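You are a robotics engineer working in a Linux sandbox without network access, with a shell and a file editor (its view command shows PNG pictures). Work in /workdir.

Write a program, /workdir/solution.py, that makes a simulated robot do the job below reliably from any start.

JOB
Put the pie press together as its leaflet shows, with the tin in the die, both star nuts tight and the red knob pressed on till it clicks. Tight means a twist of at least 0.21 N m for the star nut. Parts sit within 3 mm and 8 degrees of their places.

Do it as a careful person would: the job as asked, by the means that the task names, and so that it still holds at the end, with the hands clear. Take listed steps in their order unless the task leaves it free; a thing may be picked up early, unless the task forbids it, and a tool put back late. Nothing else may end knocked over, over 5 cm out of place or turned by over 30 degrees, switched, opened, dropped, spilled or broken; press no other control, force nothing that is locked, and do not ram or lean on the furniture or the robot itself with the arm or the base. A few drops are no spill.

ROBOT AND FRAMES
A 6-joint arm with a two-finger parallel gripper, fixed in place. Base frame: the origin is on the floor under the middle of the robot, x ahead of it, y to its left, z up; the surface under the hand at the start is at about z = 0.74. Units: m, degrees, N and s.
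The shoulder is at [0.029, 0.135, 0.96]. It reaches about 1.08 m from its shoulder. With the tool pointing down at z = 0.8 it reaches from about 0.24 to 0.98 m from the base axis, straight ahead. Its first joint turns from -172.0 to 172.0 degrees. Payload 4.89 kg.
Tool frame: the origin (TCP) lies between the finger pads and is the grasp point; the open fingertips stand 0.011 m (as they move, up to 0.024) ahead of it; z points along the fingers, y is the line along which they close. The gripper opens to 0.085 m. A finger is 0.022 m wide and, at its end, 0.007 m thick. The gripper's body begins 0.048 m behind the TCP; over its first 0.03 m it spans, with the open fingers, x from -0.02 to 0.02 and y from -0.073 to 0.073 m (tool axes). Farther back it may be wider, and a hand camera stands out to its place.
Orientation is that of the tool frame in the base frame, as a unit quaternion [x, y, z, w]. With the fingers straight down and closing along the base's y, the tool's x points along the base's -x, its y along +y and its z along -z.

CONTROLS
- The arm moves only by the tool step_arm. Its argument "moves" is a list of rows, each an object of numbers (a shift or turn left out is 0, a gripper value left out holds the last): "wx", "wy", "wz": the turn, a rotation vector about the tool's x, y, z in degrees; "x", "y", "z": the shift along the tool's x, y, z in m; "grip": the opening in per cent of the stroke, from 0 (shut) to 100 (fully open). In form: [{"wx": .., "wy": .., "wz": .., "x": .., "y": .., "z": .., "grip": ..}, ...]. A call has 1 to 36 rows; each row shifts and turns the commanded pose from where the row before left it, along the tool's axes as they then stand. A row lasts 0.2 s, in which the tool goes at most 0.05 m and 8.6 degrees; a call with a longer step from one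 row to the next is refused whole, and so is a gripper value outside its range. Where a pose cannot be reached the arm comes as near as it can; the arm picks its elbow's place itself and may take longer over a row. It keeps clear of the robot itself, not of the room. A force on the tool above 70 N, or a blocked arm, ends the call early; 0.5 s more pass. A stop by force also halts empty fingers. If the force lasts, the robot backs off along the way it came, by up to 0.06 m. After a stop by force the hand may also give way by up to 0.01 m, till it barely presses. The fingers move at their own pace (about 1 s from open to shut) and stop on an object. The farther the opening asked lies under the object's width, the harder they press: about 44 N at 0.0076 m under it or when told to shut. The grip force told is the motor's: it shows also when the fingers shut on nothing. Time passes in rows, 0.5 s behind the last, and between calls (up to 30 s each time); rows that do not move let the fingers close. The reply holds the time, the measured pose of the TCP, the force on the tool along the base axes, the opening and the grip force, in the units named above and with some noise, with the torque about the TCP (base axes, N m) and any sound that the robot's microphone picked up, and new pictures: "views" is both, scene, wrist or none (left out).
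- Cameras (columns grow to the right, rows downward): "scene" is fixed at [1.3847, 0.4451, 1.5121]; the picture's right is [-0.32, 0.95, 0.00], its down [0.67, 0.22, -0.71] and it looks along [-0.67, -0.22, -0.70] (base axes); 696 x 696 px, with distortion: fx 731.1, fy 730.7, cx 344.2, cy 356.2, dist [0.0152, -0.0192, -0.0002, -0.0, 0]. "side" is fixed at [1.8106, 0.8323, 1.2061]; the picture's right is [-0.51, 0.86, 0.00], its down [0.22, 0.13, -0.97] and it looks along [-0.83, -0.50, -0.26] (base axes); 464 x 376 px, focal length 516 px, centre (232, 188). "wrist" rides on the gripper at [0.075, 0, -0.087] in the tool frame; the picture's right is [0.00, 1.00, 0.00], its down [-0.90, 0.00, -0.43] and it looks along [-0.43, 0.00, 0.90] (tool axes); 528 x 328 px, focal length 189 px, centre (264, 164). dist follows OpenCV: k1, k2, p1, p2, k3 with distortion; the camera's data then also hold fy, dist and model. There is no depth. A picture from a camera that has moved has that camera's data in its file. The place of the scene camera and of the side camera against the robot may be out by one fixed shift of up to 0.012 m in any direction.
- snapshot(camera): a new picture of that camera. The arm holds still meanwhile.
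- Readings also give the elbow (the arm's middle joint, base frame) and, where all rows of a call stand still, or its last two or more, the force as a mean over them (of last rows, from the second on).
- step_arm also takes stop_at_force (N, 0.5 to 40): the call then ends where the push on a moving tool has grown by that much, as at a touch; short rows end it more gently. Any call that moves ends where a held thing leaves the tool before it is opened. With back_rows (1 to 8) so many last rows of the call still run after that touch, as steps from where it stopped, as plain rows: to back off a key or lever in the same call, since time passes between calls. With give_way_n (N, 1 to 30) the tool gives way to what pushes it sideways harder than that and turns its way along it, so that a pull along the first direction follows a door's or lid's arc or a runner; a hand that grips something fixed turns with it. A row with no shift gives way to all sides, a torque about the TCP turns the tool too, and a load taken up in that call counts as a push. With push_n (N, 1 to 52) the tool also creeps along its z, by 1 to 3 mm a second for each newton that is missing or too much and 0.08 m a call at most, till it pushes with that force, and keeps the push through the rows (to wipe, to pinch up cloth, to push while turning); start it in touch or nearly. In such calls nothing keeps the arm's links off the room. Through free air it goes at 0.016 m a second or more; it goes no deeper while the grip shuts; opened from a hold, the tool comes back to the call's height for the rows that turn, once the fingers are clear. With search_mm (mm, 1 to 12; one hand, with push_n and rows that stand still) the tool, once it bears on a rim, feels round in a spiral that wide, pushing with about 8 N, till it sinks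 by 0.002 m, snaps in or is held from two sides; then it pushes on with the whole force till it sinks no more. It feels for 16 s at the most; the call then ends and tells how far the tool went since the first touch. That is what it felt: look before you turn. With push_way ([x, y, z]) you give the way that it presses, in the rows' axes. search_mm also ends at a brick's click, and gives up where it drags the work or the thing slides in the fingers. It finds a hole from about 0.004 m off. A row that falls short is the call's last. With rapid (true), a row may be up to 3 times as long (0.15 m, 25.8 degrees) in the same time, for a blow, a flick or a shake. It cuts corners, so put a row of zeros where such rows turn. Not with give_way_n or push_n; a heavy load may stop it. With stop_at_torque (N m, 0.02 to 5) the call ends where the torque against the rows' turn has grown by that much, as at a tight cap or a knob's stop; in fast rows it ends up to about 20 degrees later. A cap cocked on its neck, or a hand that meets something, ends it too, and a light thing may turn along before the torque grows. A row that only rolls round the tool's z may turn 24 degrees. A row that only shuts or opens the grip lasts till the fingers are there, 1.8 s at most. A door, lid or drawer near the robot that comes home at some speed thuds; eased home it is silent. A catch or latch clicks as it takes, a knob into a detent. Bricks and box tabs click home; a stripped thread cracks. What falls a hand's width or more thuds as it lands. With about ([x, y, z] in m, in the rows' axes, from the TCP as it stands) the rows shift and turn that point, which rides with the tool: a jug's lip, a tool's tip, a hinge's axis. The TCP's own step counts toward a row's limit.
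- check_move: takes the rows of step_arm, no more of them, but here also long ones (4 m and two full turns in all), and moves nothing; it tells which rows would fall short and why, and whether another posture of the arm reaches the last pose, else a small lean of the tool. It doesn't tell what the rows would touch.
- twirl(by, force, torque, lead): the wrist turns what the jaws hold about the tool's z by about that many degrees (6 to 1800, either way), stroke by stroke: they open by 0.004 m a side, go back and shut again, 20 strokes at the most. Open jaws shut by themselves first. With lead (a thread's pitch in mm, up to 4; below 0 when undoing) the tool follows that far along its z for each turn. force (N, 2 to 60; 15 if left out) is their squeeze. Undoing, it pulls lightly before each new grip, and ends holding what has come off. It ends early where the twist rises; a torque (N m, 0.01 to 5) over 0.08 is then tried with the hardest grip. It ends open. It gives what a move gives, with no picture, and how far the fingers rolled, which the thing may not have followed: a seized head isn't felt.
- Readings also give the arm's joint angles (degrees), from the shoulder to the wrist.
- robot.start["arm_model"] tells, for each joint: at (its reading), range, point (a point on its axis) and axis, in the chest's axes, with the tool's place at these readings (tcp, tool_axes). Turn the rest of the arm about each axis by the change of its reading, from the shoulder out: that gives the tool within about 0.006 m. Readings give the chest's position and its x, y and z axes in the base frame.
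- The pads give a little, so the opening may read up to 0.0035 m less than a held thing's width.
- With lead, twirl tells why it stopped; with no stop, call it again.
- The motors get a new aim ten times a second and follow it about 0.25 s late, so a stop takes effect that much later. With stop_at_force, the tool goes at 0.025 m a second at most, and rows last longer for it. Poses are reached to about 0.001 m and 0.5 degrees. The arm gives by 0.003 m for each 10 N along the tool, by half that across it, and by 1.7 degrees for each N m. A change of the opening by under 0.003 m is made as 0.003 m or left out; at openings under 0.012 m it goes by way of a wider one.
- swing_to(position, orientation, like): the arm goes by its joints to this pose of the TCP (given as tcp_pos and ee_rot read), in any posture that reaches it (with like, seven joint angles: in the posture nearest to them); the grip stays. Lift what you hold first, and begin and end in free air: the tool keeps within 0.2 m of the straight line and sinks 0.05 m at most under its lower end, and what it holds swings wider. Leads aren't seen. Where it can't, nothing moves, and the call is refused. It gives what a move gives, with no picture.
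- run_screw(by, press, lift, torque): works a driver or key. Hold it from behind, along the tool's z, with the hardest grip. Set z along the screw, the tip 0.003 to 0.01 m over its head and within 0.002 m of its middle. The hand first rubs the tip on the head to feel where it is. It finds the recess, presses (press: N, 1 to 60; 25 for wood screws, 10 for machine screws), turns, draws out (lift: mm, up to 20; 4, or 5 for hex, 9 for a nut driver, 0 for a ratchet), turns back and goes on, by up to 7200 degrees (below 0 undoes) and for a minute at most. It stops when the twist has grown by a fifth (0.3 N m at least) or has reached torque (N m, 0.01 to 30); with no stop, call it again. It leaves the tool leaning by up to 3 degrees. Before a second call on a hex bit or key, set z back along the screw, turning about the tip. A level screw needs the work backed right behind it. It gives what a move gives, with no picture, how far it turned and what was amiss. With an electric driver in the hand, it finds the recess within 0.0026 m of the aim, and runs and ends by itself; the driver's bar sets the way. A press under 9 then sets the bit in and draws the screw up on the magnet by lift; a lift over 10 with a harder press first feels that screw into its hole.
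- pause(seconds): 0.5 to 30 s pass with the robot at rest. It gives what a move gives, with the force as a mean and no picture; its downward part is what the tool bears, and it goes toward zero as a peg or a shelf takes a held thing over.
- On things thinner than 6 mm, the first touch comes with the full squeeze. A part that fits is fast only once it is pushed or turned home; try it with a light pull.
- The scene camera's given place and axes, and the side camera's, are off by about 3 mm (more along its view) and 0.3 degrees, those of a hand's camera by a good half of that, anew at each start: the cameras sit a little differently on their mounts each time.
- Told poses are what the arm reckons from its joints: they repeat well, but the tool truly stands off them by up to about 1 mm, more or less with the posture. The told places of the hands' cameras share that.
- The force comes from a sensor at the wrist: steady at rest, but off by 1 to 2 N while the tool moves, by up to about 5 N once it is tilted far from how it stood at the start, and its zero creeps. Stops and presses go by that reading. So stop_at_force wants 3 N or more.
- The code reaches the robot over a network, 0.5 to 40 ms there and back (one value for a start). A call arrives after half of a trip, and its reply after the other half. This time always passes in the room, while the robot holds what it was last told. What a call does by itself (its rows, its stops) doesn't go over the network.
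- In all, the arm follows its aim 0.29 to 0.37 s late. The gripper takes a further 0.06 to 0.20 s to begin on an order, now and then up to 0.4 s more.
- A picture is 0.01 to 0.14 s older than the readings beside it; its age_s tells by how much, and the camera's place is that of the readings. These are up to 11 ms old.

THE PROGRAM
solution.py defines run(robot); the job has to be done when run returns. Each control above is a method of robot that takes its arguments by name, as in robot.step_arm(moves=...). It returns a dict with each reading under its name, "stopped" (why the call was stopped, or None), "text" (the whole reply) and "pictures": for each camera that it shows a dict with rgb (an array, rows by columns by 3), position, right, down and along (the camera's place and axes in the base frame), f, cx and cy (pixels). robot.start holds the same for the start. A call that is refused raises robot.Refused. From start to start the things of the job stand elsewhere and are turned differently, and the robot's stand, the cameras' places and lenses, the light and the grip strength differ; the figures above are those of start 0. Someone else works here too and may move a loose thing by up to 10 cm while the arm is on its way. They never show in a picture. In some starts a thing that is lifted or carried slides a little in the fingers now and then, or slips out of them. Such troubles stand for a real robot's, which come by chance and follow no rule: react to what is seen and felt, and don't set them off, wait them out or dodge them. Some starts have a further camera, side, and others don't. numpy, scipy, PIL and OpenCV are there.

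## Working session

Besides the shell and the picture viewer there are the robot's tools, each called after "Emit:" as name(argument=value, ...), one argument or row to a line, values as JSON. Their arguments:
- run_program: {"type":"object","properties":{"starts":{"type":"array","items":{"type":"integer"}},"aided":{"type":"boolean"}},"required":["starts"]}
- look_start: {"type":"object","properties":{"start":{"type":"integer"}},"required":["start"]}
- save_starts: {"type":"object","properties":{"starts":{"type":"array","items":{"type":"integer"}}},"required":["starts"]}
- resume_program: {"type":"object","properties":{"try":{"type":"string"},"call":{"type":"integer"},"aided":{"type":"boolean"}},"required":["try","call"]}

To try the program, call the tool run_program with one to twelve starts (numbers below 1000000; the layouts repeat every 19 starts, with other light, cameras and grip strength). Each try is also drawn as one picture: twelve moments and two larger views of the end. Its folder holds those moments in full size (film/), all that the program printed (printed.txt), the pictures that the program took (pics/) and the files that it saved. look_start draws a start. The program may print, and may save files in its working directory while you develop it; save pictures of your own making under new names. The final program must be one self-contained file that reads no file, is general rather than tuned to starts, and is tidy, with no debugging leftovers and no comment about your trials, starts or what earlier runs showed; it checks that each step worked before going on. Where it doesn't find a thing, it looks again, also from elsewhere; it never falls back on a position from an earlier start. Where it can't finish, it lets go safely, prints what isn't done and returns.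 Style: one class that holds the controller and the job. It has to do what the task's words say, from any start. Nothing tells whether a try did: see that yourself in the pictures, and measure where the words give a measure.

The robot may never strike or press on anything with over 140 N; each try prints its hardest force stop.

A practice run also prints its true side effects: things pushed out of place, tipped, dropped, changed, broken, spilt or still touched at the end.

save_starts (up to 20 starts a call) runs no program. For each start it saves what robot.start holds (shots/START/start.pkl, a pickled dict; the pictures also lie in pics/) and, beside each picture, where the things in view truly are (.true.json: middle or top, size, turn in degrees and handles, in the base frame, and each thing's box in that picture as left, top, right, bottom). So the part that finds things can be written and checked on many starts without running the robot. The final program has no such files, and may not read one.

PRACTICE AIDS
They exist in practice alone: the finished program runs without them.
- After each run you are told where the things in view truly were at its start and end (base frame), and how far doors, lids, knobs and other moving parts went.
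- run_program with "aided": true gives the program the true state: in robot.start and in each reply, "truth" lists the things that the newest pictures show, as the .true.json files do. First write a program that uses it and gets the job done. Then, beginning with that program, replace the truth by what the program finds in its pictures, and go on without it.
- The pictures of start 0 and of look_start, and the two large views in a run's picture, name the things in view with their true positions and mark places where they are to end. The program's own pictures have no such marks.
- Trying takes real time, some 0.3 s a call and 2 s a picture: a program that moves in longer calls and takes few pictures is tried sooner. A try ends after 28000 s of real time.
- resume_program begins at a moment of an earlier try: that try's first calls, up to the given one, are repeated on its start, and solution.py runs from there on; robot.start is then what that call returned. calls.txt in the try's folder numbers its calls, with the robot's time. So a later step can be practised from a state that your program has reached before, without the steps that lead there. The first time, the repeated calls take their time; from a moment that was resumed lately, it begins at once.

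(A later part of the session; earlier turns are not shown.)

```bash
cd /workdir && cat src/g_job.py
```

```text
# ---------------------------------------------------------------------------- the job

# In mm: the width across the fingers, how far their tips reach below the part's top, and the height of its
# underside above the table where it enters the press, where it comes to rest, and where it is home.
PARTS = {kind: Record(width=width * MM, depth=depth * MM, mouth=mouth * MM, rest=rest * MM, home=home * MM)
         for kind, width, depth, mouth, rest, home in [
             ('die', 60, 15, 25, 19, 19), ('tin', 50.5, 5, 55, 33.7, 33.7), ('plate', 58, 6.5, 140, 54.8, 54.8),
             ('punch', 12, 50, 63, 34.7, 34.7), ('sleeve', 23.3, 20, 140, 62.8, 62.8),
             ('crosshead', 32, 13, 159, 106.2, 106.2), ('bush', 29.3, 8.5, 159, 110.2, 110.2),
             ('nut', 31.5, 10, 140, 129.3, 122.2), ('collar', 25.3, 10, 159, 132.2, 132.2),
             ('knob', 39.5, 20, 159, 147.7, 146.7)]}
# The leaflet's steps: a part, and its place along the line of the posts (mm).
STEPS = [('die', 0), ('tin', 0), ('plate', 0), ('punch', 0), ('sleeve', POST), ('sleeve', -POST), ('crosshead', 0),
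         ('bush', 0), ('nut', POST), ('nut', -POST), ('collar', 0), ('knob', 0)]

HIGH = TABLE + 0.31     # at this height the hand is above everything on the table
HOVER = 0.06            # the hand looks at a part from this far above its grip
PLAY = 0.012            # how much wider than a part the fingers open
SQUEEZE = 0.006         # how much narrower than a part they are told to shut
PITCH = 0.00125         # of the posts' thread
ROLL = 162              # how far the wrist may roll to either side
TWIST = 0.36            # N m, to which the nuts are tightened


class PiePress:
    """Drives the robot through the leaflet's steps."""

    def __init__(self, robot):
        self.robot = robot
        self.mount = CAMERA_MOUNT
        self.base = self.leaflet = self.held = None
        self.loose, self.fitted = [], []
        self.unknown = np.zeros((0, 3))
        self.clicked = False
        self.read(robot.start)
        self.aim = self.tool

    # ------------------------------------------------------------------------ moving

    def read(self, reply):
        self.reading = reply
        self.tool = pose(reply['tcp_pos'], Rotation.from_quat(reply['ee_rot']).as_rotvec(degrees=True))
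        self.width = reply['grip_width']
        sounds = ' '.join(line for line in reply['text'].splitlines() if line.startswith('heard'))
        self.clicked |= 'snap' in sounds or 'click' in sounds
        return reply

    def follow(self, poses, opening=None, **options):
        """Runs through the poses from the present aim. Returns whether it got through without a stop."""
        for first in range(0, len(poses), 36):
            rows = []
            for goal in poses[first:first + 36]:
                step, self.aim = inverse(self.aim) @ goal, goal
                rows.append({key: round(float(value), 7) for key, value in zip(
                    ('x', 'y', 'z', 'wx', 'wy', 'wz'), (*step[:3, 3], *turn_of(step)))})
            if opening is not None:
                rows[0]['grip'] = per_cent(opening)
            if self.read(self.robot.step_arm(moves=rows, **options))['stopped']:
                return False
        return True

    def glide(self, poses, opening=None):
        """A move through free air, after which the aim is checked against the measured pose."""
        done = self.follow(poses, opening)
        miss = inverse(self.aim) @ self.tool
        trust = 0.3 if done and np.linalg.norm(miss[:3, 3]) < 0.002 and np.linalg.norm(turn_of(miss)) < 1 else 1
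        self.aim = self.aim @ pose(miss[:3, 3] * trust, turn_of(miss) * trust)
        return done

    def move(self, goal, step=0.02):
        return self.glide(between(self.aim, goal, step))

    def rise(self, height):
        return self.move(within_reach(shifted(self.aim, UP * height)), 0.01)

    def lower(self, level, step, force=5):
        """Sinks till the TCP is at this level. Returns whether it was stopped first."""
        if self.follow(between(self.aim, shifted(self.aim, UP * (level - self.aim[2, 3])), step), stop_at_force=force):
            return False
        self.aim = shifted(self.aim, UP * (self.tool[2, 3] - self.aim[2, 3]))
        return True

    def push(self, force, **options):
        """Bears straight down with a force, from a touch."""
        way = [float(value) for value in -self.aim[2, :3]]
        self.read(self.robot.step_arm(moves=[{}] * 5, push_n=force, push_way=way, **options))
        self.aim = shifted(self.aim, self.tool[:3, 3] - self.aim[:3, 3])

    def roll(self, angle, pace=23.0, lead=0.0, **options):
        """Turns about the tool's axis, following a lead. Returns how far it went, and whether it was stopped."""
        start, before = self.aim, posture(self.tool).roll
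        shares = np.linspace(0, angle, int(abs(angle) / pace) + 2)[1:]
        if self.follow([start @ pose((0, 0, lead * a / 360), (0, 0, a)) for a in shares], **options):
            return angle, False
        angle = before - posture(self.tool).roll
        self.aim = start @ pose((0, 0, lead * angle / 360), (0, 0, angle))
        return angle, True

    def grip(self, opening):
        self.read(self.robot.step_arm(moves=[dict(grip=per_cent(opening))]))

    def holds(self, kind):
        return abs(self.width - PARTS[kind].width) < 0.0035 and self.reading['grip_force'] > 4

    def standing_things(self, without=None):
        """The kinds and poses of the press and of the parts that are not in the hand."""
        things = [('base', self.base)] if self.base is not None else []
        things += [(part.kind, self.base @ part.pose) for part in self.fitted if part is not without]
        return things + [(part.kind, part.pose) for part in self.loose if part is not without]

    def obstacles(self, without=None):
        """Point sets on all that the hand has to keep clear of."""
        points = [apply(frame, SKINS[kind]) for kind, frame in self.standing_things(without)]
        return points + ([apply(self.leaflet, LEAFLET_SKIN)] if self.leaflet is not None else [])

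    def travel(self, goal, opening=None):
        """Goes up, across and down to a pose, no higher than it takes to clear everything."""
        points = np.vstack(self.obstacles() + [np.zeros((1, 3))])
        width, load, hang = max(self.width, opening or 0), None, 0.025
        if self.held:
            outline = apply(self.held.hold, SKINS[self.held.kind])
            load, hang = (outline.min(axis=0), outline.max(axis=0)), max(outline[:, 2].max(), hang)
        height = max(self.aim[2, 3], goal[2, 3], TABLE + hang + 0.04)
        while True:
            up, over = (within_reach(shifted(end, UP * (height - end[2, 3]))) for end in (self.aim, goal))
            if height > HIGH + hang or all(clearance(way, width, points, load) > 0.016
                                           for way in [up] + between(up, over, 0.02)):
                break
            height += 0.02
        return self.glide(between(self.aim, up, 0.025) + between(up, over, 0.035) + between(over, goal, 0.025), opening)

    # ------------------------------------------------------------------------ finding the work

    def look(self):
        self.read(self.robot.step_arm(moves=[{}], views='wrist'))
        view = make_view(self.reading['pictures']['wrist'], width=self.width)
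        view.tool = view.camera @ inverse(CAMERA_MOUNT)
        view.tool[:3, 3] = self.tool[:3, 3]
        view.camera = view.tool @ self.mount
        return view

    def look_over(self, point, turn=0, lean=0):
        """A view with the open hand at a point, or as far above it as is safe."""
        tool = within_reach(down(point, bearing(point) + turn, lean))
        points = np.vstack(self.obstacles() + [self.unknown])
        while tool[2, 3] < HIGH and clearance(tool, STROKE, points) < 0.018:
            tool = within_reach(shifted(tool, UP * 0.02))
        self.travel(tool, STROKE)
        return self.look()

    def survey(self):
        """Finds the press and the leaflet, calibrates the wrist camera on the press, and finds the parts."""
        guess = find_base([make_view(self.robot.start['pictures']['scene'])], np.array([0.3, 0.0]), 0.95)
        ahead = bearing(self.tool[:3, 3])
        spots = [guess[:3, 3]] if guess is not None else []
        spots += [SHOULDER + pose(turn=(0, 0, ahead + turn))[:3, 0] * 0.62 for turn in (10, -25, 45, -60, 80)]
        for spot in spots:
            outward = unit((spot - SHOULDER) * (1, 1, 0))
            views = [self.look_over(spot + along * outward + UP * (HIGH - spot[2])) for along in (-0.2, 0, 0.2)]
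            self.base = find_base(views, spot, 0.35)
            if self.base is not None:
                break
        else:
            raise RuntimeError('the press was not found')
        centre = self.base[:3, 3]
        self.leaflet = find_leaflet(views, centre)
        views += [self.look_over(centre + UP * 0.175, turn, lean)
                  for turn, lean in ((0, 25), (70, 0), (140, 0), (0, -22), (-70, 0), (-140, 0))]
        self.calibrate(views)
        self.take_stock(views)
        self.unknown = unknown_things(views, centre, self.obstacles())
        self.look_for_missing()

    def calibrate(self, views):
        """Fits the place of the press and the seat of the wrist camera together."""
        def place(x, view):
            return inverse(view.tool @ CAMERA_MOUNT @ pose(x[4:7], x[7:])) @ self.base @ standing(*x[:4])
        x, share, _ = fit(SHAPES['base'], views, place, [0.005, 0.005, 0.0003, 2] + [0.003] * 3 + [0.25] * 3,
                          (5, 3, 2, 1.5, 1.5))
        if share < 0.5:
            raise RuntimeError('the press could not be measured')
        self.base, self.mount = self.base @ standing(*x[:4]), CAMERA_MOUNT @ pose(x[4:7], x[7:])
        for view in views:
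            view.camera = view.tool @ self.mount

    def missing(self):
        kinds = [kind for kind, _ in STEPS]
        for part in self.loose + self.fitted + ([self.held] if self.held else []):
            kinds.remove(part.kind)
        return kinds

    def take_stock(self, views):
        """Adds to the loose parts those that are missing and show in the views, the clearest first."""
        found = [(merit, kind, frame) for kind in set(self.missing()) for merit, frame in candidates(
            kind, views, self.base[:3, 3], 0.55, self.base[2, 3] + (0.012 if kind == 'plate' else 0))]
        for merit, kind, frame in sorted(found, key=lambda item: -item[0]):
            if merit > 0.42 and kind in self.missing() and not any(
                    overlap(apply(frame, SKINS[kind]), points) for points in self.obstacles()):
                self.loose.append(Record(kind=kind, pose=frame))

    def look_for_missing(self, near=None):
        """Looks round a point, then all round the press, till no part is missing."""
        centre = self.base[:3, 3]
        looks = [] if near is None else [(near * (1, 1, 0) + UP * (TABLE + 0.18), turn, 0) for turn in (0, 70, -70)]
        for turn in (0, 50, -50, 110, -110, 180):
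            way = pose(turn=(0, 0, bearing(centre) + turn))[:3, 0]
            looks.append((centre + 0.25 * way + UP * 0.2, 0, 20 if abs(turn) < 60 else 0))
        views = []
        for look in looks:
            if self.missing():
                views.append(self.look_over(*look))
                self.take_stock(views)

    # ------------------------------------------------------------------------ planning

    def cost(self, tool, width, points):
        """How unwelcome a pose and the straight way up from it are; infinite where they can't be had."""
        arm = posture(tool)
        spare = min(arm.spare, posture(shifted(tool, UP * HOVER)).spare)
        if spare < 0.008 or abs(arm.roll) > ROLL:
            return np.inf
        gap = min(clearance(shifted(tool, UP * height), width, points) for height in (0, 0.02, HOVER))
        if gap < 0.001:
            return np.inf
        return (40 * max(1 - gap / 0.016, 0) ** 2 + 6 * max(1 - spare / 0.025, 0) + abs(arm.roll) / 90
                + 4 * (1 - max(clearance(tool, width, self.unknown), 0) / 0.03))

    def plan_release(self, kind, hold, place):
        """The cost of the best way to bring a held part to its place, and its pose on the press for that."""
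        points = np.vstack(self.obstacles())
        frames = [place @ pose(turn=(0, 0, yaw)) for yaw in range(0, 360, 180 if LOOKS[kind][2] == 180 else 15)]
        above = UP * (0.015 if kind == 'tin' else 0)
        costs = [self.cost(shifted(self.base @ frame, above) @ inverse(hold), PARTS[kind].width + PLAY, points)
                 for frame in frames]
        return min(costs), frames[int(np.argmin(costs))]

    def plan_grasp(self, part, place):
        """The best hold on a part: its pose in the tool frame."""
        facts, top = PARTS[part.kind], SHAPES[part.kind].height
        points, long = np.vstack(self.obstacles(part)), LOOKS[part.kind][2] == 180
        best, chosen = np.inf, None
        for lean in (0, 5, -5, 10, -10, 15, -15, 20, 25, 30, 35, 40):
            depth = min(facts.depth, top - 0.0015 - 0.011 * np.sin(np.radians(abs(lean))))
            for aside in (0, 0.009, -0.009, 0.018, -0.018) if long else (0,):
                tool = down((aside, 0, top - depth), 0, lean) @ pose((0, 0, -fingertip(facts.width)))
                cost = (1 + long) * (abs(lean) / 3 + (lean != 0)) + abs(aside) * 500
                if cost < best:
                    cost += self.plan_release(part.kind, inverse(tool), place)[0]
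                for yaw in range(0, 360, 180 if long else 15) if cost < best else ():
                    turned = pose(turn=(0, 0, yaw)) @ tool
                    total = cost + self.cost(part.pose @ turned, facts.width + PLAY, points)
                    if total < best:
                        best, chosen = total, inverse(turned)
        if chosen is None:
            raise RuntimeError(f'the {part.kind} is out of reach')
        return chosen

    # ------------------------------------------------------------------------ picking

    def covers(self, without=None):
        """The shapes near the hand that may hide something."""
        return [(SHAPES[kind], frame) for kind, frame in self.standing_things(without) if apart(frame, self.tool) < 0.2]

    def confirm(self, part, view):
        """Whether a loose part is where it was; if so, its pose is measured anew."""
        frame, share, count = refine(part.kind, [view], part.pose, 0.004, self.covers(part))
        if share > 0.42 and count > 15:
            part.pose = frame
        return share > 0.42 and count > 15

    def pick(self, part, place):
        """Takes a loose part up. Returns whether it is in the hand; if not, it counts as missing."""
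        facts, hold = PARTS[part.kind], self.plan_grasp(part, place)
        there = (self.travel(shifted(part.pose @ inverse(hold), UP * HOVER), facts.width + PLAY)
                 and self.confirm(part, self.look()))
        if there:
            goal = part.pose @ inverse(hold)
            self.move(shifted(goal, UP * (HOVER - 0.008)))
            if not self.lower(goal[2, 3], 0.004) and self.confirm(part, self.look()):
                self.grip(facts.width - SQUEEZE)
                view = self.look()
                if self.holds(part.kind) and self.confirm(part, view):
                    part.hold, part.first_view, self.held = inverse(view.tool) @ part.pose, view, part
                else:
                    self.grip(facts.width + PLAY)
            self.rise(goal[2, 3] + HOVER - self.aim[2, 3])
        self.loose = [other for other in self.loose if other is not part]
        return self.still_held()

    def still_held(self):
        if self.held and not self.holds(self.held.kind):
            self.held = None
        return self.held is not None

    def follow_slide(self):
        """Looks at the held part and notes where it now sits. Returns how far its underside has slid."""
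        part, view = self.held, self.look()

        def place(x, _):
            return inverse(self.mount) @ pose(x[:3], (0, x[3], 0)) @ part.hold
        for some in (part.first_view, view):
            fit(SHAPES[part.kind], [some], place, (0.003, 0.0005, 0.003, 4), (4, 2.5, 1.5, 1.5))
        return 0.0

    def let_go(self):
        self.grip(PARTS[self.held.kind].width + PLAY)
        self.held = None

    def put_back(self):
        """Sets the held part down where it was taken from."""
        part = self.held
        goal = part.pose @ inverse(part.hold)
        self.travel(shifted(goal, UP * 0.02))
        self.lower(goal[2, 3] - 0.008, 0.0015)
        self.let_go()
        self.loose.append(part)
        self.rise(HOVER)

    # ------------------------------------------------------------------------ fitting

    def insert(self, place):
        """Brings the held part to its place on the press. Returns whether it rests there."""
        part, facts = self.held, PARTS[self.held.kind]
        frame = self.plan_release(part.kind, part.hold, place)[1]
        above = UP * (facts.mouth - facts.rest)
        self.travel(shifted(self.base @ frame @ inverse(part.hold), above + UP * 0.02))
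        if not self.still_held():
            return False
        self.follow_slide()
        goal = self.base @ frame @ inverse(part.hold)
        self.move(shifted(goal, above + UP * 0.004), 0.004)
        tips = apply(goal, [(x, 0, fingertip(facts.width)) for x in (-0.011, 0.011)])[:, 2].min()
        end = goal[2, 3] + (self.base[2, 3] + facts.mouth - tips if part.kind == 'tin' else 0)
        for _ in range(4):
            self.lower(end - 0.005, 0.0015)
            if not self.still_held() or self.tool[2, 3] < end + 0.0025:
                break
            self.push(8, search_mm=3.5)
        if self.still_held():
            self.follow_slide()
            if self.tool[2, 3] < end + 0.0025:
                part.pose = shifted(frame, (inverse(self.base) @ self.tool @ part.hold - frame)[:3, 3] * (1, 1, 0))
                self.let_go()
                self.fitted.append(part)
        self.rise(goal[2, 3] + max(above[2] + 0.02, HOVER) - self.aim[2, 3] if self.held else 0.05)
        return any(other is part for other in self.fitted)

    def fit_part(self, kind, along):
        place = standing(along * MM, 0, PARTS[kind].rest)
        for _ in range(6):
            part = next((part for part in self.loose if part.kind == kind), None)
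            if part is None:
                raise RuntimeError(f'the {kind} was not found')
            if self.pick(part, place) and self.insert(place):
                return part
            if self.held:
                self.put_back()
            else:
                self.look_for_missing(self.tool[:3, 3])
        raise RuntimeError(f'the {kind} would not go into its place')

    def height_off(self, part):
        """How far above its expected pose a fitted part shows, or None where it doesn't show."""
        view, frame = self.look(), self.base @ part.pose
        covers = self.covers(part)
        trials = []
        for yaw in range(0, 60, 10) if part.kind == 'nut' else (0,):
            def place(x, _, yaw=yaw):
                return inverse(view.camera) @ frame @ standing(x[1], x[2], x[0], yaw + x[3])
            x, share, count = fit(SHAPES[part.kind], [view], place, (0.003, 0.0002, 0.0002, 3), covers=covers)
            trials.append((share, x[0]))
        share, height = max(trials)
        return height if share > 0.4 else None

    # ------------------------------------------------------------------------ nuts and knob

    def take_nut(self, nut):
        """Brings the open hand round a nut on its post, with the wrist wound back."""
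        facts = PARTS['nut']
        tips = (self.base @ nut.pose)[:3, 3] + UP * (SHAPES['nut'].height - facts.depth)
        goal = down(tips + UP * fingertip(facts.width), bearing(tips) + ROLL)
        self.travel(shifted(goal, UP * 0.04), facts.width + PLAY)
        self.move(shifted(goal, UP * 0.025))
        if self.lower(goal[2, 3], 0.004):
            raise RuntimeError('the hand does not fit round a nut')

    def screw(self, nut, most, pace, twist, squeeze):
        """Turns a nut down stroke by stroke till it resists with a twist. Returns its turn, and whether it did."""
        self.take_nut(nut)
        turned, resists = 0.0, False
        while turned < most and not resists:
            self.roll(posture(self.aim).roll - ROLL)
            self.grip(PARTS['nut'].width - squeeze)
            if not self.holds('nut'):
                raise RuntimeError('a nut is not on its post')
            while turned < most and not resists and (room := posture(self.aim).roll + ROLL) > 1:
                angle, resists = self.roll(min(most - turned + 0.1, room, 35 * pace), pace, PITCH,
                                           stop_at_torque=max(twist - abs(self.reading['moment'][2]), 0.05))
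                turned += angle
            self.grip(PARTS['nut'].width + 0.009)
        nut.pose = shifted(nut.pose, -UP * PITCH * turned / 360)
        self.rise(0.04)
        return turned, resists

    def tighten_nuts(self):
        """Runs both nuts down to the crosshead, then tightens them by turns till neither gives any more."""
        nuts, facts = [part for part in self.fitted if part.kind == 'nut'], PARTS['nut']
        for nut in nuts[::-1]:
            self.screw(nut, (facts.rest - facts.home - 0.0004) / PITCH * 360, 23, 0.15, 0.004)
            self.height_off(nut)
        for count in range(6):
            turned, tight = self.screw(nuts[count % 2], 1000, 4, TWIST, 0.009)
            self.height_off(nuts[count % 2])
            if count and tight and turned < 20:
                return
        raise RuntimeError('the nuts do not stay tight')

    def press_knob(self, knob):
        """Presses the knob with the shut fingertips, harder each time, till it clicks."""
        top = (self.base @ knob.pose)[:3, 3] + UP * (SHAPES['knob'].height + fingertip(0))
        goal = down(top, heading(self.aim))
        self.grip(0)
        self.travel(shifted(goal, UP * 0.02))
        self.move(shifted(goal, UP * 0.008))
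        self.lower(goal[2, 3] - 0.006, 0.001)
        for force in (20, 35, 45, 52, 52):
            if not self.clicked:
                self.push(force)
        self.rise(0.06)
        if not self.clicked:
            raise RuntimeError('the knob did not click')

    # ------------------------------------------------------------------------ the whole job

    def run(self):
        self.survey()
        for kind, along in STEPS:
            self.clicked = False
            part = self.fit_part(kind, along)
            self.height_off(part)
            if kind == 'nut' and along < 0:
                self.tighten_nuts()
            elif kind == 'knob':
                self.press_knob(part)
        self.rise(0.06)


def run(robot):
    PiePress(robot).run()
```

```bash
cd /workdir && cat tracer.py dev.py x2.py x3.py t14.py t15.py; ls; ls runs
```

```text
# ---- development tracer
import pickle, time, traceback
_LOG = open('log.txt', 'w'); _DEPTH = [0]; _VIEWS = []; _TRUTH = {}
_NAMES={'pie press base':'base','bottom die':'die','party pie tin':'tin','crimping plate':'plate','top punch':'punch','crosshead':'crosshead','guide bush':'bush','stop collar':'collar','spacer sleeve':'sleeve','star nut':'nut','palm knob':'knob'}
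def _s(v):
    if isinstance(v, np.ndarray):
        if v.shape == (4, 4):
            if v[2, 2] < -0.3: return '<%.1f %.1f %.1f h%.1f l%.1f>' % (*(v[:3, 3] * 1000), heading(v), 180 - tilt_of(v))
            return '<%.1f %.1f %.1f y%.1f t%.1f>' % (*(v[:3, 3] * 1000), yaw_of(v), tilt_of(v))
        return str([float('%.4g' % x) for x in np.round(v.ravel(), 5)]) if v.size < 12 else '[..]'
    if isinstance(v, (float, np.floating)): return '%.4g' % v
    if isinstance(v, Record): return getattr(v, 'kind', 'V%d' % v.n if hasattr(v, 'n') else 'rec')
    if isinstance(v, (list, tuple)): return '(' + ' '.join(map(_s, v)) + ')' if len(v) < 7 else '(%d)' % len(v)
    if isinstance(v, dict): return '{}'
    return str(v)[:40]
def _w(t): _LOG.write(' ' * _DEPTH[0] + t + '\n'); _LOG.flush()
class _Robot:
    def __init__(s, r): s.r = r; s.start = r.start; s.Refused = r.Refused; s.n = 0; s.truth = r.start.get('truth')
    def __getattr__(s, name):
        def call(**k):
            o = getattr(s.r, name)(**k); s.n += 1
            if o.get('truth'): s.truth = o['truth']
            if 'tcp_pos' in o and not k.get('views'):
                T = pose(o['tcp_pos'], Rotation.from_quat(o['ee_rot']).as_rotvec(degrees=True))
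                std = ('clock', 'tcp_pos', 'ee_rot', 'ft_force', 'moment', 'grip_', 'joint angles', 'elbow', 'chest', 'mean force', 'truth', 'joints allow')
                extra = ' | '.join(l for l in o['text'].split('\n') if l and not l.startswith(std))
                extra = extra.replace('the force on the tool changed by as much as was asked', 'FORCE').replace("; the commanded pose now lies on the row's line", '')
                _w('#%d t%.0f %s%s %s F%s M%s w%.1f g%.0f %s' % (s.n, o['clock'], name[:2], ','.join(('%d' % len(b) if a == 'moves' else a[-5:] + '=' + _s(b)) for a, b in k.items() if a != 'seconds'), _s(T), '(%.1f %.1f %.1f)' % tuple(o.get('mean force', o['ft_force'])), '(%.2f %.2f %.2f)' % tuple(o['moment']), o['grip_width'] * 1000, o['grip_force'], extra[:400]))
            return o
        return call
def _trace(name, f):
    def g(self, *a, **k):
        loud = name not in _QUIET
        if loud: _w('%s %s' % (name, ' '.join(map(_s, a))))
        _DEPTH[0] += loud
        try: r = f(self, *a, **k)
        finally: _DEPTH[0] -= loud
        if name == 'look':
            r.n = len(_VIEWS); p = self.reading['pictures']['wrist']
            _VIEWS.append(dict(jpg=cv2.imencode('.png', p['rgb'])[1], pic={a: b for a, b in p.items() if a != 'rgb'}, tool=r.tool, mount=self.mount, width=self.width, base=self.base, call=self.robot.n, truth=self.reading.get('truth'),
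                               held=self.held and (self.held.kind, self.held.hold.copy()), things=self.standing_things()))
            near = [(_NAMES[t['name']], t['centre'], t.get('foot_top_z', [0])[0], t.get('yaw'), t.get('tilt')) for t in self.reading.get('truth') or [] if t['name'] in _NAMES and self.held and _NAMES[t['name']] == self.held.kind and np.hypot(*(np.array(t['centre'][:2]) - r.tool[:2, 3])) < .04]
            _w('V%d #%d %s %s' % (r.n, self.robot.n, _s(r.tool), (_s(r.tool @ self.held.hold) + str(near)) if self.held else ''))
        elif loud and r is not None and name != 'travel': _w('= %s' % _s(r))
        return r
    return g
_QUIET = {'holds', 'still_held', 'roll', 'let_go', 'push', 'follow_slide', 'confirm', 'in_hand', 'refit_base', 'look_over', '__init__', 'read', 'follow', 'glide', 'lower', 'missing', 'move', 'rise', 'grip', 'feel', 'look', 'standing_things', 'obstacles', 'cost', 'plan_release', 'covers', 'press_covers', 'run'}
for _n, _f in list(vars(PiePress).items()):
    if callable(_f) and not isinstance(_f, staticmethod): setattr(PiePress, _n, _trace(_n, _f))
def _show(name):
    f = globals()[name]
    def g(*a, **k):
        inner = _SH[0]; _SH[0] = True
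        try: r = f(*a, **k)
        finally: _SH[0] = inner
        if not inner: _w('%s %s -> %s' % (name, a[0] if isinstance(a[0], str) else '', _s(r[:3] if name == 'candidates' else r)))
        return r
    globals()[name] = g
_SH = [False]
for _n in ('candidates', 'refine', 'find_leaflet', 'fit'): _show(_n)
def run(robot):
    job = PiePress(_Robot(robot)); t = time.time()
    try: job.run()
    except Exception: _w(traceback.format_exc()); print(traceback.format_exc()[-600:])
    _w('END real %.0f s' % (time.time() - t))
    pickle.dump(_VIEWS, open('views.pkl', 'wb'))
import glob,pickle
from tools import grid
exec(''.join(open(f).read() for f in sorted(glob.glob('/workdir/src/[a-f]_*.py'))))
NAMES={'pie press base':'base','bottom die':'die','party pie tin':'tin','crimping plate':'plate','top punch':'punch','crosshead':'crosshead','guide bush':'bush','stop collar':'collar','spacer sleeve':'sleeve','star nut':'nut','palm knob':'knob','pie press leaflet':'leaflet'}
def load(path):
    L=pickle.load(open(path,'rb')); V=[];T={}
    W=[l for l in L if 'pic' in l and l['pic']['rgb'].shape[0]==328]
    b=np.mean([(make_view(l['pic']).camera@inverse(CAMERA_MOUNT))[:3,3]-l['p'] for l in W],0)
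    for l in L:
        for t in (l.get('truth') or l.get('start',{}).get('truth') or []):
            if t['name'] in NAMES and l['tag'] in('start','high','low','end'): T[(NAMES[t['name']],tuple(t['centre']))]=standing(*t['centre'][:2],t['foot_top_z'][0],t['yaw'])
    for l in W:
        v=make_view(l['pic'],None,l.get('w',STROKE)); v.tool=shifted(v.camera@inverse(CAMERA_MOUNT),-b); v.camera=v.tool@CAMERA_MOUNT; v.tag=l['tag']; v.raw=l['pic']['rgb']; V.append(v)
    return L,V,[(k[0],p) for k,p in T.items()],b
def draw(view,items,centre=None,half=60,scale=4,gamma=.7,covers=()):
    im=(255*(np.clip(view.rgb if not hasattr(view,'raw') else view.raw,0,255)[:,:,::-1]/255.)**gamma).astype(np.uint8)
    if centre is None: o=np.zeros(2); size=(im.shape[1]*scale,im.shape[0]*scale)
    else: o=project(view,apply(inverse(view.camera),centre))-half; size=(2*half*scale,)*2
    im=cv2.warpAffine(im,np.array([[scale,0,-o[0]*scale],[0,scale,-o[1]*scale]]),size,flags=cv2.INTER_CUBIC)
    for m,p in items:
        pts,px,n=outline_in(view,m,inverse(view.camera)@p,covers)
        for q in (px-o)*scale: cv2.circle(im,(int(q[0]*16),int(q[1]*16)),12,(255,0,255),-1,cv2.LINE_AA,4)
    return im
def calib(V,B,model=None):
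    def place(x,v): return inverse(v.tool@CAMERA_MOUNT@pose(x[4:7],x[7:10]))@B@standing(*x[:4])
    x,s,n=fit(model or SHAPES['base'],V,place,[.005,.005,.002,2]+[.002]*3+[.25]*3,(5,3,2,1.5,1.5))
    for v in V: v.camera=v.tool@CAMERA_MOUNT@pose(x[4:7],x[7:10])
    return x,s,n,B@standing(*x[:4])
def views_of(run):
    out=[]
    for d in pickle.load(open(f'/workdir/runs/{run}/views.pkl','rb')):
        p=dict(d['pic']); p['rgb']=cv2.imdecode(d['jpg'],1)
        v=make_view(p,d['tool'],d['width']); v.camera=d['tool']@d['mount']; v.raw=p['rgb']; v.d=d; out.append(v)
    return out
def experiment(j):
    import os, re
    r = j.robot
    seed = int(abs(r.start['truth'][0]['centre'][0] * 1e3 + r.start['truth'][0]['centre'][1] * 1e6))
    rng = np.random.default_rng(seed)
    m = re.search(r'start(\d+)', os.getcwd()); _w('cwd ' + os.getcwd())
    k = {4: 0, 6: 0, 12: 2, 16: 3, 18: 4, 0: 6, 3: 6, 9: 7, 11: 0, 14: 4}.get(int(m.group(1)), 0) if m else int(rng.choice([0, 0, 2, 3, 4, 6, 7]))
    j.survey(); drops = []
    def truth(kind):
        r.step_arm(moves=[{}], views='both')
        return [t for t in r.truth if _NAMES.get(t['name']) == kind]
    def fallen(kind, ts):
        known = [f for kk, f in j.standing_things() if kk == kind] + [standing(*d['t']['centre']) for d in drops if d['kind'] == kind and d['t']]
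        ts = [t for t in ts if all(np.hypot(*(f[:2, 3] - t['centre'][:2])) > .006 for f in known)]
        return ts[0] if ts else None
    for i, (kind, along) in enumerate(STEPS):
        if i < k:
            j.fit_part(kind, along); continue
        try:
            place = standing(along * MM, 0, PARTS[kind].rest)
            part = None
            for _ in range(2):
                part = next((p for p in j.loose if p.kind == kind), None)
                if part is None or j.pick(part, place): break
                j.look_for_missing(j.tool[:3, 3])
            if not j.held: _w('NOPICK ' + kind); j.fitted_dummy = 1; continue
            frame = j.plan_release(kind, part.hold, place)[1]
            goal = shifted(j.base @ frame @ inverse(part.hold), UP * (PARTS[kind].mouth - PARTS[kind].rest + .02))
            path = []; glide = j.glide; j.glide = lambda poses, opening=None: path.extend(poses); j.travel(goal); del j.glide
            top = [n for n, p in enumerate(path) if p[2, 3] > max(q[2, 3] for q in path) - .03]
            n = int(rng.choice(top))
            j.glide(path[:n - 1] if n > 1 else path[:1])
            at = j.tool[:3, 3].copy()
            j.follow(path[max(n - 1, 1):n + 2] or [path[-1]], PARTS[kind].width + .012); j.aim = j.tool; j.held = None
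            j.read(r.pause(seconds=1.5)); j.grip(STROKE)
            first = len(_VIEWS)
            j.look_over(at * (1, 1, 0) + UP * (TABLE + .2))
            t1 = fallen(kind, truth(kind)); j.read(r.pause(seconds=2)); t = fallen(kind, truth(kind))
            if t is None:
                j.look_over(at * (1, 1, 0) + UP * (TABLE + .3), 70); t = fallen(kind, truth(kind))
            if t and t['centre'][2] > .7 and np.hypot(*(np.array(t['centre'][:2]) - j.base[:2, 3])) < .5:
                c = np.array(t['centre']) + rng.normal(0, .004, 3) * (1, 1, 0)
                for turn in (0, 120, -120):
                    j.look_over(c * (1, 1, 0) + UP * (t['foot_top_z'][1] + .055), turn, 10)
                t = fallen(kind, [u for u in r.truth if _NAMES.get(u['name']) == kind]) or t
                j.unknown = np.vstack([j.unknown, np.array(t['centre']) + (rng.random((60, 3)) - .5) * (max(t['size']), max(t['size']), t['foot_top_z'][1] - t['foot_top_z'][0])])
            drops.append(dict(kind=kind, k=k, at=at, t1=t1, t=t, views=list(range(first, len(_VIEWS))), base=j.base))
            pickle.dump(drops, open('drops.pkl', 'wb'))
            _w('DROP %s %s %s' % (kind, _s(at), t))
        except RuntimeError as e:
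            _w('ERR %s' % e)
        finally:
            gone.append(kind)
gone = []
def _missing(self):
    kinds = [kind for kind, _ in STEPS]
    for kind in [p.kind for p in self.loose + self.fitted + ([self.held] if self.held else [])] + gone:
        if kind in kinds: kinds.remove(kind)
    return kinds
PiePress.missing = _missing
def experiment(j):
    r = j.robot; home = j.tool.copy()
    def tr(tag):
        o = r.step_arm(moves=[{}], views='wrist')
        _w(tag + str([(t['centre'], t['yaw'], t['tilt']) for t in o['truth'] if t['name'] in ('crimping plate', 'pie press base')]))
    seat = home[2, 3] - 0.0892
    def go(off):
        j.move(shifted(home, UP * .004), .004); j.move(home @ standing(off[0] * MM, off[1] * MM, 0.010, off[2]), .004)
    def back():
        j.aim = j.tool; j.move(shifted(j.aim, UP * (home[2, 3] - j.aim[2, 3])), .004)
    for off in ((1.8, 0, 0), (0, 1.8, 0), (0, 0, 1.4), (1.5, -1, 1)):
        _w('ADMIT %s' % (off,)); go(off)
        for _ in range(5):
            if not j.lower(seat + .02, .0015, 4): break
            zero = r.pause(seconds=.5)
            j.follow([shifted(j.aim, -UP * .0014)] * 4)
            f = np.array(j.reading['ft_force']); m = j.reading['moment'][2]
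            j.follow([shifted(j.aim, UP * .004)] * 4)
            f -= j.reading['ft_force']; m -= j.reading['moment'][2]
            n = np.linalg.norm(f[:2]) + abs(m) / .072
            _w('f %s m %.2f' % (_s(f), m))
            j.aim = shifted(pose(turn=(0, 0, np.degrees(m / .072 / n * .0008 / .072))) @ shifted(j.aim, -j.aim[:3, 3]), j.aim[:3, 3] + f * (1, 1, 0) / n * .0008)
        tr('after '); back()
    for off in ((1.8, 0, 0), (0, 1.8, 0), (0, 0, 1.4)):
        _w('GIVE %s' % (off,)); go(off)
        try: j.follow(between(j.aim, shifted(j.aim, -UP * .045), .0015), give_way_n=2)
        except r.Refused as e: _w(str(e))
        tr('after '); back()
from dev import *
import sys,time
def samples(runs):
    for run in runs:
        V=views_of(run)
        for n,d in enumerate(pickle.load(open(f'runs/{run}/drops.pkl','rb'))):
            if d['t'] and len(d['views'])>=4: yield run[9:]+'.%d'%n,d,[V[i] for i in d['views']]
if __name__=='__main__':
  for name,d,W in samples(['014_start'+a for a in sys.argv[1:]]):
    k,t=d['kind'],d['t']; c=np.array(t['centre']); t0=time.time()
    close=W[-3:]; lev=d['base'][2,3]; cov=[(SHAPES[a],f) for a,f in close[0].d['things'] if np.linalg.norm(f[:2,3]-c[:2])<.15]
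    R=[]
    for tilt in LIES[k]:
        f=candidates(k,close,c,.03,lev,tilt,1,covers=cov)
        if f: R.append((f[0][0],tilt,f[0][1]))
    R.sort(key=lambda r:-r[0]); s=''
    if R:
        P,sh,_=fit_freely(k,close,R[0][2],cov)
        s='e%.1f free %.2f t%.0f e%.1f'%(np.linalg.norm(middle(k,R[0][2])-c)*1000,sh,tilt_of(P),np.linalg.norm(middle(k,P)-c)*1000)
    print(name,k,'T%d z%d'%(t['tilt'],(t['foot_top_z'][0]-.74)*1000),'OK' if R and abs(R[0][1]-t['tilt'])<6 else 'XX',' '.join('%d:%.2f'%(r[1],r[0]) for r in R),s,'%.0fs'%(time.time()-t0),flush=True)
from t14 import *
bad={'12':4,'4':0,'6':1}
for name,d,W in samples(['014_start'+a for a in sys.argv[1:]]):
    a,n=name.split('.')
    if int(n)>=bad.get(a,99): continue
    k,t=d['kind'],d['t']; c=np.array(t['centre']); t0=time.time()
    far=W[:-3]; lev=d['base'][2,3]; things=far[0].d['things']
    known=[apply(f,SKINS[a]) for a,f in things]
    R=[(m,tilt,f) for tilt in LIES[k] for m,f in candidates(k,far,d['base'][:3,3],.55,lev,tilt)]
    R=[r for r in R if not any(overlap(apply(r[2],SKINS[k]),p) for p in known)]
    R.sort(key=lambda r:-r[0])
    good=[r for r in R if np.linalg.norm((middle(k,r[2])-c)[:2])<.03]; wrong=[r for r in R if np.linalg.norm((middle(k,r[2])-c)[:2])>=.03]
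    vis=in_sight(far[-1],apply(inverse(far[-1].camera),c))
    print(name,k,'T%d z%d'%(t['tilt'],(t['foot_top_z'][0]-.74)*1000),'vis' if vis else 'hid',' '.join('%d:%.2f'%(r[1],r[0]) for r in good[:2]),'| wrong',' '.join('%.2f'%r[0] for r in wrong[:2]),'%.0fs'%(time.time()-t0),flush=True)
__pycache__
build.sh
data.py
dev.py
dimfit.py
exp.sh
lib0.py
pics
runs
shots
solution.py
src
src_ctx2
start0
t1.py
t10.py
t11.py
t12.py
t13.py
t14.py
t15.py
t16.py
t17.py
t18.py
t19.py
t2.py
t3.py
t4.py
t5.py
t6.py
t7.py
t8.py
t9.py
tools.py
tracer.py
v
x1.py
x2.py
x3.py
002_start12
003_start1
004_start12
005_start19
005_start20
005_start21
005_start22
005_start23
005_start24
005_start25
005_start26
005_start27
005_start28
006_start39
007_start1
008_start1
009_start1
010_start1
011_start1
012_start0
012_start2
012_start3
013_start10
013_start12
013_start13
013_start16
013_start18
013_start4
013_start5
013_start6
013_start7
013_start8
014_start0
014_start12
014_start16
014_start18
014_start3
014_start4
014_start6
014_start9
015_start4
```

View /workdir/start0/pics/000_scene.png

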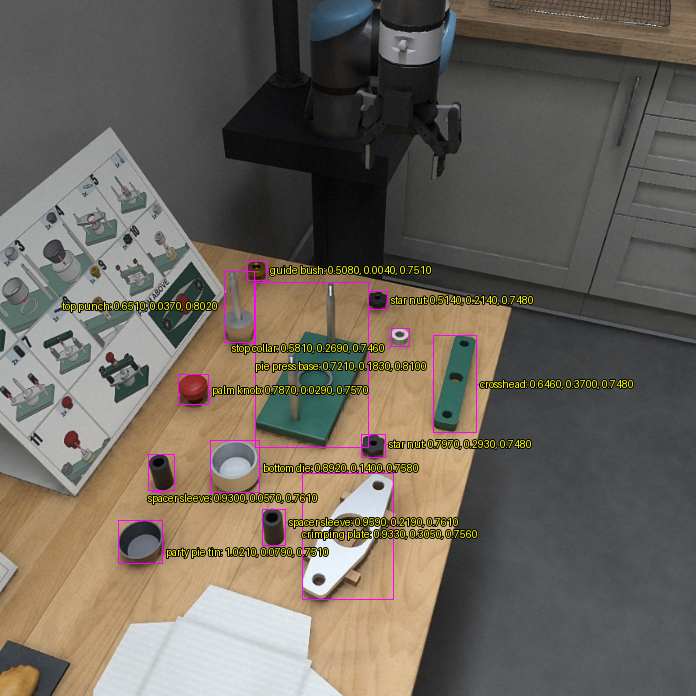

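```bash
cd /workdir && cut -c1-190 runs/013_start4/log.txt | sed -n '30,110p'; tail -n 62 runs/013_start4/log.txt | cut -c1-200
```

```text
  #17 t35 st11 <607.1 156.2 915.2 h-137.5 l0.1> F(-0.5 0.7 0.4) M(-0.11 -0.06 0.00) w85.3 g0 
 V8 #18 <607.2 156.2 915.3 h-137.5 l0.1> 
 calibrate (9)
  fit  -> ([-0.00103, 7e-05, -0.0004, 0.09323, 0.00041, -5e-05, 0.00229, 0.1748, -0.04072, -0.04506] 0.8518 5416)
 take_stock (9)
  candidates nut -> ((0.8012 <592.4 34.9 739.6 y9.0 t0.0>) (0.7981 <597.9 293.2 739.6 y42.6 t0.0>) (0.3126 <790.0 -18.0 739.6 y12.4 t0.0>))
  candidates crosshead -> ((0.9012 <465.6 340.6 739.6 y1.7 t0.0>) (0.3224 <619.9 124.0 739.6 y9.0 t0.0>) (0.3015 <433.6 -79.9 739.6 y-1.3 t0.0>))
  candidates collar -> ((0.8864 <513.8 276.5 739.6 y0.0 t0.0>) (0.2964 <864.0 -8.7 739.6 y-0.0 t0.0>) (0.2758 <363.8 -65.8 739.6 y0.0 t0.0>))
  candidates bush -> ((0.826 <440.3 256.7 739.6 y-0.0 t0.0>) (0.1639 <1144.9 37.8 739.6 y-0.0 t0.0>) (0.1051 <572.2 -250.5 739.6 y-0.0 t0.0>))
  candidates plate -> ((0.8011 <757.4 322.6 751.6 y0.0 t0.0>) (0.276 <1000.0 -68.7 751.6 y166.5 t0.0>) (0.2143 <691.7 -80.5 751.6 y171.0 t0.0>))
  candidates sleeve -> ((0.9197 <700.0 10.9 739.6 y0.0 t0.0>) (0.8615 <791.3 -18.9 739.6 y-0.0 t0.0>) (0.1897 <114.1 -44.5 739.6 y-0.0 t0.0>))
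  candidates tin -> ((0.7018 <870.1 -11.8 739.6 y-0.0 t0.0>) (0.3004 <424.3 75.1 739.6 y-0.0 t0.0>) (0.2858 <692.7 321.4 739.6 y-0.0 t0.0>))
  candidates knob -> ((0.9274 <519.1 12.8 739.6 y-0.0 t0.0>) (0.1429 <423.1 -103.9 739.6 y-0.0 t0.0>) (0.05031 <730.1 -116.6 739.6 y0.0 t0.0>))
  candidates punch -> ((0.6679 <434.4 77.8 739.6 y-0.0 t0.0>) (0.2384 <773.6 164.2 739.6 y0.0 t0.0>) (0.1754 <1128.1 -33.1 739.6 y-0.0 t0.0>))
  candidates die -> ((0.8213 <781.1 172.1 739.6 y0.0 t0.0>) (0.2842 <854.3 -7.9 739.6 y-0.0 t0.0>) (0.2586 <431.2 74.1 739.6 y-0.0 t0.0>))
 look_for_missing 
fit_part die 0
 pick die <0.0 0.0 19.0 y0.0 t0.0>
  plan_grasp die <0.0 0.0 19.0 y0.0 t0.0>
  = <0.0 0.0 39.5 h-30.0 l0.0>
  travel <781.1 172.1 839.1 h-30.0 l0.0> 0.072
   #19 t46 st19 <781.1 172.3 839.1 h-29.8 l0.3> F(-0.4 0.0 0.2) M(-0.04 -0.05 0.01) w72.3 g0 
  V9 #20 <781.1 172.3 839.1 h-29.8 l0.2> 
  refine die -> (<781.4 172.1 739.6 y0.0 t0.0> 0.8333 264)
  #21 t47 st1 <781.1 172.3 830.5 h-29.8 l0.2> F(-0.5 -0.1 0.0) M(0.01 -0.06 0.02) w72.3 g0 
  #22 t50 st13,force=5 <781.4 172.2 778.3 h-29.8 l0.2> F(0.0 -0.2 1.0) M(0.00 0.02 0.01) w72.3 g0 
  V10 #23 <781.4 172.3 778.5 h-29.8 l0.2> 
  refine die -> (<781.2 172.3 739.6 y0.0 t0.0> 0.7883 243)
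  #24 t53 st1 <781.4 172.3 778.5 h-30.3 l0.3> F(0.1 0.2 0.7) M(-0.05 0.03 0.02) w60.1 g26 
  V11 #25 <781.4 172.3 778.5 h-30.3 l0.2> 
  refine die -> (<781.1 172.5 739.6 y0.0 t0.0> 0.7545 206)
  #26 t56 st6 <781.0 172.3 838.6 h-30.3 l0.3> F(0.0 0.3 -0.9) M(-0.07 0.01 -0.01) w60.1 g25 
 = True
 insert <0.0 0.0 19.0 y0.0 t0.0>
  travel <606.6 156.4 823.5 h-36.2 l0.2>
   #27 t60 st16 <607.4 156.9 822.5 h-36.4 l0.2> F(-0.5 0.5 -0.7) M(-0.09 -0.05 0.01) w60.1 g25 
  V12 #28 <607.4 156.9 822.9 h-36.5 l0.1> <607.2 157.1 784.0 y-6.2 t0.1>[('die', [0.608, 0.157, 0.802], 0.784, -38.0, 0)]
  fit  -> ([0.00045, -2e-05, -0.00071, 0.2256] 0.7626 206)
  fit  -> ([0.00039, -5e-05, -0.00062, 0.2519] 0.7627 206)
  #29 t62 st4 <607.1 156.2 807.4 h-36.5 l0.2> F(0.0 0.5 -1.4) M(-0.11 0.02 0.01) w60.1 g26 
  #30 t64 st10,force=5 <607.2 156.1 797.7 h-36.5 l0.2> F(-0.7 0.5 0.6) M(-0.09 -0.06 0.02) w60.1 g26 stopped in row 9: FORCE, as far along as the tool got
  V13 #31 <607.2 156.1 797.7 h-36.5 l0.1> <607.0 156.3 758.8 y-6.2 t0.1>[('die', [0.608, 0.157, 0.777], 0.759, -38.0, 0)]
  fit  -> ([0.00045, -2e-05, -0.00071, 0.2256] 0.7626 206)
  fit  -> ([0.00043, -9e-05, -0.00074, 0.3837] 0.7833 206)
  #32 t66 st1 <607.2 156.1 797.7 h-36.5 l0.2> F(-0.6 0.6 0.5) M(-0.10 -0.08 0.02) w72.3 g0 
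  #33 t68 st6 <607.3 156.2 847.3 h-36.5 l0.2> F(-1.0 0.6 0.1) M(-0.12 -0.13 -0.01) w72.3 g0 
 = True
= die
height_off die
 V14 #34 <607.3 156.2 847.2 h-36.5 l0.2> 
 fit  -> ([0.0006, -2e-05, 6e-05, -0.00362] 0.8875 259)
= 0.0006035
fit_part tin 0
 pick tin <0.0 0.0 33.7 y0.0 t0.0>
  plan_grasp tin <0.0 0.0 33.7 y0.0 t0.0>
  = <0.0 0.0 36.2 h-15.0 l0.0>
  travel <870.1 -11.8 835.8 h-15.0 l0.0> 0.0625
   #35 t73 st17 <870.8 -11.8 835.3 h-14.9 l0.1> F(-0.4 0.1 0.9) M(-0.04 -0.05 0.00) w62.4 g0 
  V15 #36 <870.8 -11.8 835.6 h-14.9 l0.1> 
  refine tin -> (<870.4 -11.4 739.6 y-0.0 t0.0> 0.7433 182)
  #37 t75 st1 <871.4 -10.6 827.9 h-14.9 l0.1> F(-0.5 0.1 0.5) M(-0.03 -0.06 0.03) w62.4 g0 
  #38 t78 st14,force=5 <870.9 -10.6 775.9 h-14.9 l0.1> F(-0.2 0.5 1.0) M(-0.09 -0.02 0.02) w62.4 g0 
  V16 #39 <871.0 -10.6 776.1 h-14.9 l0.1> 
  refine tin -> (<870.2 -11.5 739.6 y-0.0 t0.0> 0.553 199)
  #40 t80 st1 <871.2 -10.6 775.4 h-14.9 l0.1> F(-0.7 0.5 0.9) M(-0.12 -0.11 0.01) w49.7 g21 
  V17 #41 <871.2 -10.6 775.4 h-14.9 l0.1> 
  refine tin -> (<871.0 -10.4 739.6 y-0.0 t0.0> 0.5689 186)
  #42 t83 st7 <870.7 -11.2 835.9 h-14.9 l0.1> F(-0.9 0.0 0.3) M(0.00 -0.11 0.01) w49.7 g21 
 = True
 insert <0.0 0.0 33.7 y0.0 t0.0>
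  travel <606.6 156.5 850.4 h9.2 l0.1>
   #43 t87 st17 <606.4 156.4 850.3 h9.3 l0.3> F(0.0 0.4 0.3) M(-0.07 0.01 0.01) w49.7 g21 
  V18 #44 <606.3 156.3 850.5 h9.3 l0.3> <606.0 156.5 814.7 y24.1 t0.2>[('tin', [0.607, 0.157, 0.826], 0.815, 67.0, 0)]
  fit  -> ([-0.00118, -5e-05, 0.00263, -1.237] 0.676 184)
  fit  -> ([-0.00134, 0.0, 0.00253, -0.9163] 0.7513 184)
  #45 t90 st4 <606.5 156.6 834.4 h9.3 l0.3> F(-0.5 -0.1 0.8) M(0.00 -0.05 0.02) w49.7 g21 
  #46 t94 st17,force=5 <606.5 156.5 815.8 h9.3 l0.1> F(-0.4 0.2 1.9) M(-0.19 -0.01 0.02) w49.7 g21 stopped in row 17: FORCE, as far along as the tool got
  V19 #47 <606.6 156.4 815.8 h9.2 l0.1> <606.4 156.5 780.0 y24.1 t0.1>[('tin', [0.607, 0.157, 0.791], 0.781, 67.0, 0)]
  fit  -> ([-0.00118, -5e-05, 0.00263, -1.237] 0.676 184)
  fit  -> ([-0.00036, -3e-05, 0.00249, -2.17] 0.7652 182)
  #48 t96 st1 <606.5 156.6 815.8 h9.3 l0.1> F(-0.4 0.6 0.5) M(-0.10 -0.02 0.00) w62.4 g0 
  fit  -> ([0.00037, -5e-05, 0.00028, -2.475] 0.7806 92)
  fit  -> ([0.00028, -0.0001, 0.00057, -2.199] 0.6433 93)
  #287 t607 st5 <606.6 156.1 927.6 h23.8 l0.5> F(-0.5 0.5 0.9) M(-0.10 -0.05 0.03) w25.2 g25 
  #288 t612 st24,force=5 <606.6 156.4 896.9 h23.8 l0.5> F(-0.7 0.0 0.6) M(-0.01 -0.09 0.02) w25.2 g25 stopped in row 24: FORCE, as far along as the tool got
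  V78 #289 <606.6 156.4 896.9 h23.8 l0.4> <606.2 156.6 871.7 y8.8 t0.2>[('collar', [0.607, 0.157, 0.878], 0.872, -78.0, 0)]
  fit  -> ([0.00037, -5e-05, 0.00028, -2.475] 0.7806 92)
  fit  -> ([-0.00138, -0.00018, 0.00011, 2.751] 0.5995 90)
  #290 t614 st1 <606.7 156.4 896.9 h23.8 l0.5> F(-0.8 -0.1 0.6) M(-0.01 -0.10 0.03) w37.7 g0 
  #291 t616 st6 <606.3 156.3 946.8 h23.8 l0.5> F(-0.7 0.3 0.4) M(-0.07 -0.10 0.01) w37.7 g0 
 = True
= collar
height_off collar
 V79 #292 <606.3 155.9 946.9 h23.8 l0.4> 
 fit  -> ([0.0005, 3e-05, -2e-05, 0.00117] 0.6641 109)
= 0.0004961
fit_part knob 0
 pick knob <0.0 0.0 147.7 y0.0 t0.0>
  plan_grasp knob <0.0 0.0 147.7 y0.0 t0.0>
  = <0.0 -0.0 37.1 h-15.0 l0.0>
  travel <519.1 12.8 836.7 h-15.0 l0.0> 0.0515
   #293 t620 st11 <519.5 11.9 836.8 h-15.1 l0.2> F(-0.8 0.8 0.9) M(-0.15 -0.10 0.02) w51.5 g0 
  V80 #294 <519.3 12.0 836.9 h-15.0 l0.1> 
  refine knob -> (<519.2 13.1 739.6 y-0.0 t0.0> 0.871 80)
  #295 t622 st1 <518.8 13.3 828.6 h-15.1 l0.1> F(-0.5 0.3 1.2) M(-0.06 -0.07 0.03) w51.5 g0 
  #296 t625 st13,force=5 <519.3 12.9 776.9 h-15.1 l0.2> F(-0.2 0.2 0.8) M(-0.05 -0.02 0.03) w51.5 g0 
  V81 #297 <519.3 12.9 777.1 h-15.0 l0.1> 
  refine knob -> (<519.4 13.3 739.6 y-0.0 t0.0> 0.707 100)
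  #298 t627 st1 <519.3 12.8 777.2 h-15.1 l0.2> F(-0.4 0.3 0.8) M(-0.06 -0.03 0.04) w39.5 g25 
  V82 #299 <519.3 12.8 777.2 h-15.0 l0.1> 
  refine knob -> (<519.5 13.2 739.6 y-0.0 t0.0> 0.6277 84)
  #300 t630 st7 <519.0 13.0 837.2 h-15.1 l0.2> F(-0.4 0.6 0.1) M(-0.11 -0.04 0.00) w39.5 g25 
 = True
 insert <0.0 0.0 147.7 y0.0 t0.0>
  travel <606.4 156.2 956.2 h9.0 l0.1>
   #301 t633 st11 <606.3 156.4 956.8 h8.8 l0.2> F(-0.7 0.0 0.4) M(-0.04 -0.09 0.01) w39.5 g25 
  V83 #302 <606.2 156.3 956.7 h9.3 l0.1> <606.1 156.8 919.1 y24.3 t0.2>[('knob', [0.606, 0.157, 0.937], 0.919, -154.0, 0)]
  fit  -> ([0.00125, -0.00028, -0.00132, -0.3144] 0.7891 82)
  fit  -> ([0.00074, -0.00035, -0.00083, -0.3762] 0.8142 82)
  #303 t636 st5 <606.1 156.3 940.1 h9.3 l0.3> F(0.0 0.1 -0.2) M(-0.02 -0.01 0.02) w39.5 g25 
  #304 t639 st14,force=5 <606.3 156.4 924.9 h9.3 l0.4> F(-1.3 0.2 1.3) M(-0.06 -0.16 0.02) w39.5 g26 stopped in row 14: FORCE, as far along as the tool got
  V84 #305 <606.3 156.3 924.9 h9.3 l0.4> <606.5 156.7 887.3 y24.3 t0.2>[('knob', [0.607, 0.157, 0.905], 0.888, -154.0, 0)]
  fit  -> ([0.00125, -0.00028, -0.00132, -0.3144] 0.7891 82)
  fit  -> ([0.00063, -0.00033, -0.00092, 0.446] 0.7073 83)
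  #306 t641 st1 <606.3 156.4 924.9 h9.3 l0.4> F(-1.3 0.4 0.7) M(-0.07 -0.17 0.02) w51.5 g0 
  #307 t643 st6 <606.1 156.5 974.7 h9.3 l0.4> F(-0.4 0.6 0.4) M(-0.10 -0.05 0.01) w51.5 g0 
 = True
= knob
height_off knob
 V85 #308 <606.0 156.4 974.5 h9.3 l0.4> 
 fit  -> ([0.00131, -2e-05, -0.00015, 0.00085] 0.8076 80)
= 0.001312
press_knob knob
 #309 t645 st1 <606.0 156.4 974.5 h9.3 l0.4> F(-0.4 0.6 0.6) M(-0.10 -0.04 0.00) w0.0 g34 
 travel <606.5 156.7 965.8 h9.2 l0.0>
  #310 t646 st3 <605.7 156.8 965.8 h9.3 l0.3> F(-0.7 1.0 0.7) M(-0.18 -0.08 0.02) w0.0 g35 
 #311 t647 st1 <606.8 156.5 953.4 h9.3 l0.2> F(-0.8 0.9 0.3) M(-0.15 -0.10 0.02) w0.0 g35 
 #312 t650 st14,force=5 <607.3 156.4 946.4 h9.3 l0.2> F(-0.2 0.5 2.0) M(-0.10 -0.01 0.02) w0.0 g34 stopped in row 11: FORCE, as far along as the tool got
 #313 t651 st5,ush_n=20,h_way=(-0.001196 -9.627e-05 1) <608.1 156.7 945.9 h9.3 l0.2> F(-1.4 0.5 16.8) M(-0.15 -0.04 0.01) w0.0 g33 
 #314 t653 st5,ush_n=35,h_way=(-0.001196 -9.627e-05 1) <608.2 156.2 944.6 h9.3 l0.2> F(-3.3 0.1 31.9) M(-0.10 0.04 0.02) w0.0 g33 heard: snap
 #315 t655 st6 <606.2 156.6 989.8 h9.3 l0.3> F(-1.0 0.2 0.0) M(-0.04 -0.12 0.01) w0.0 g34 
#316 t656 st6 <606.7 156.8 1049.3 h9.3 l0.3> F(-0.1 0.6 0.4) M(-0.11 0.00 0.00) w0.0 g35 
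END real 1120 s
```

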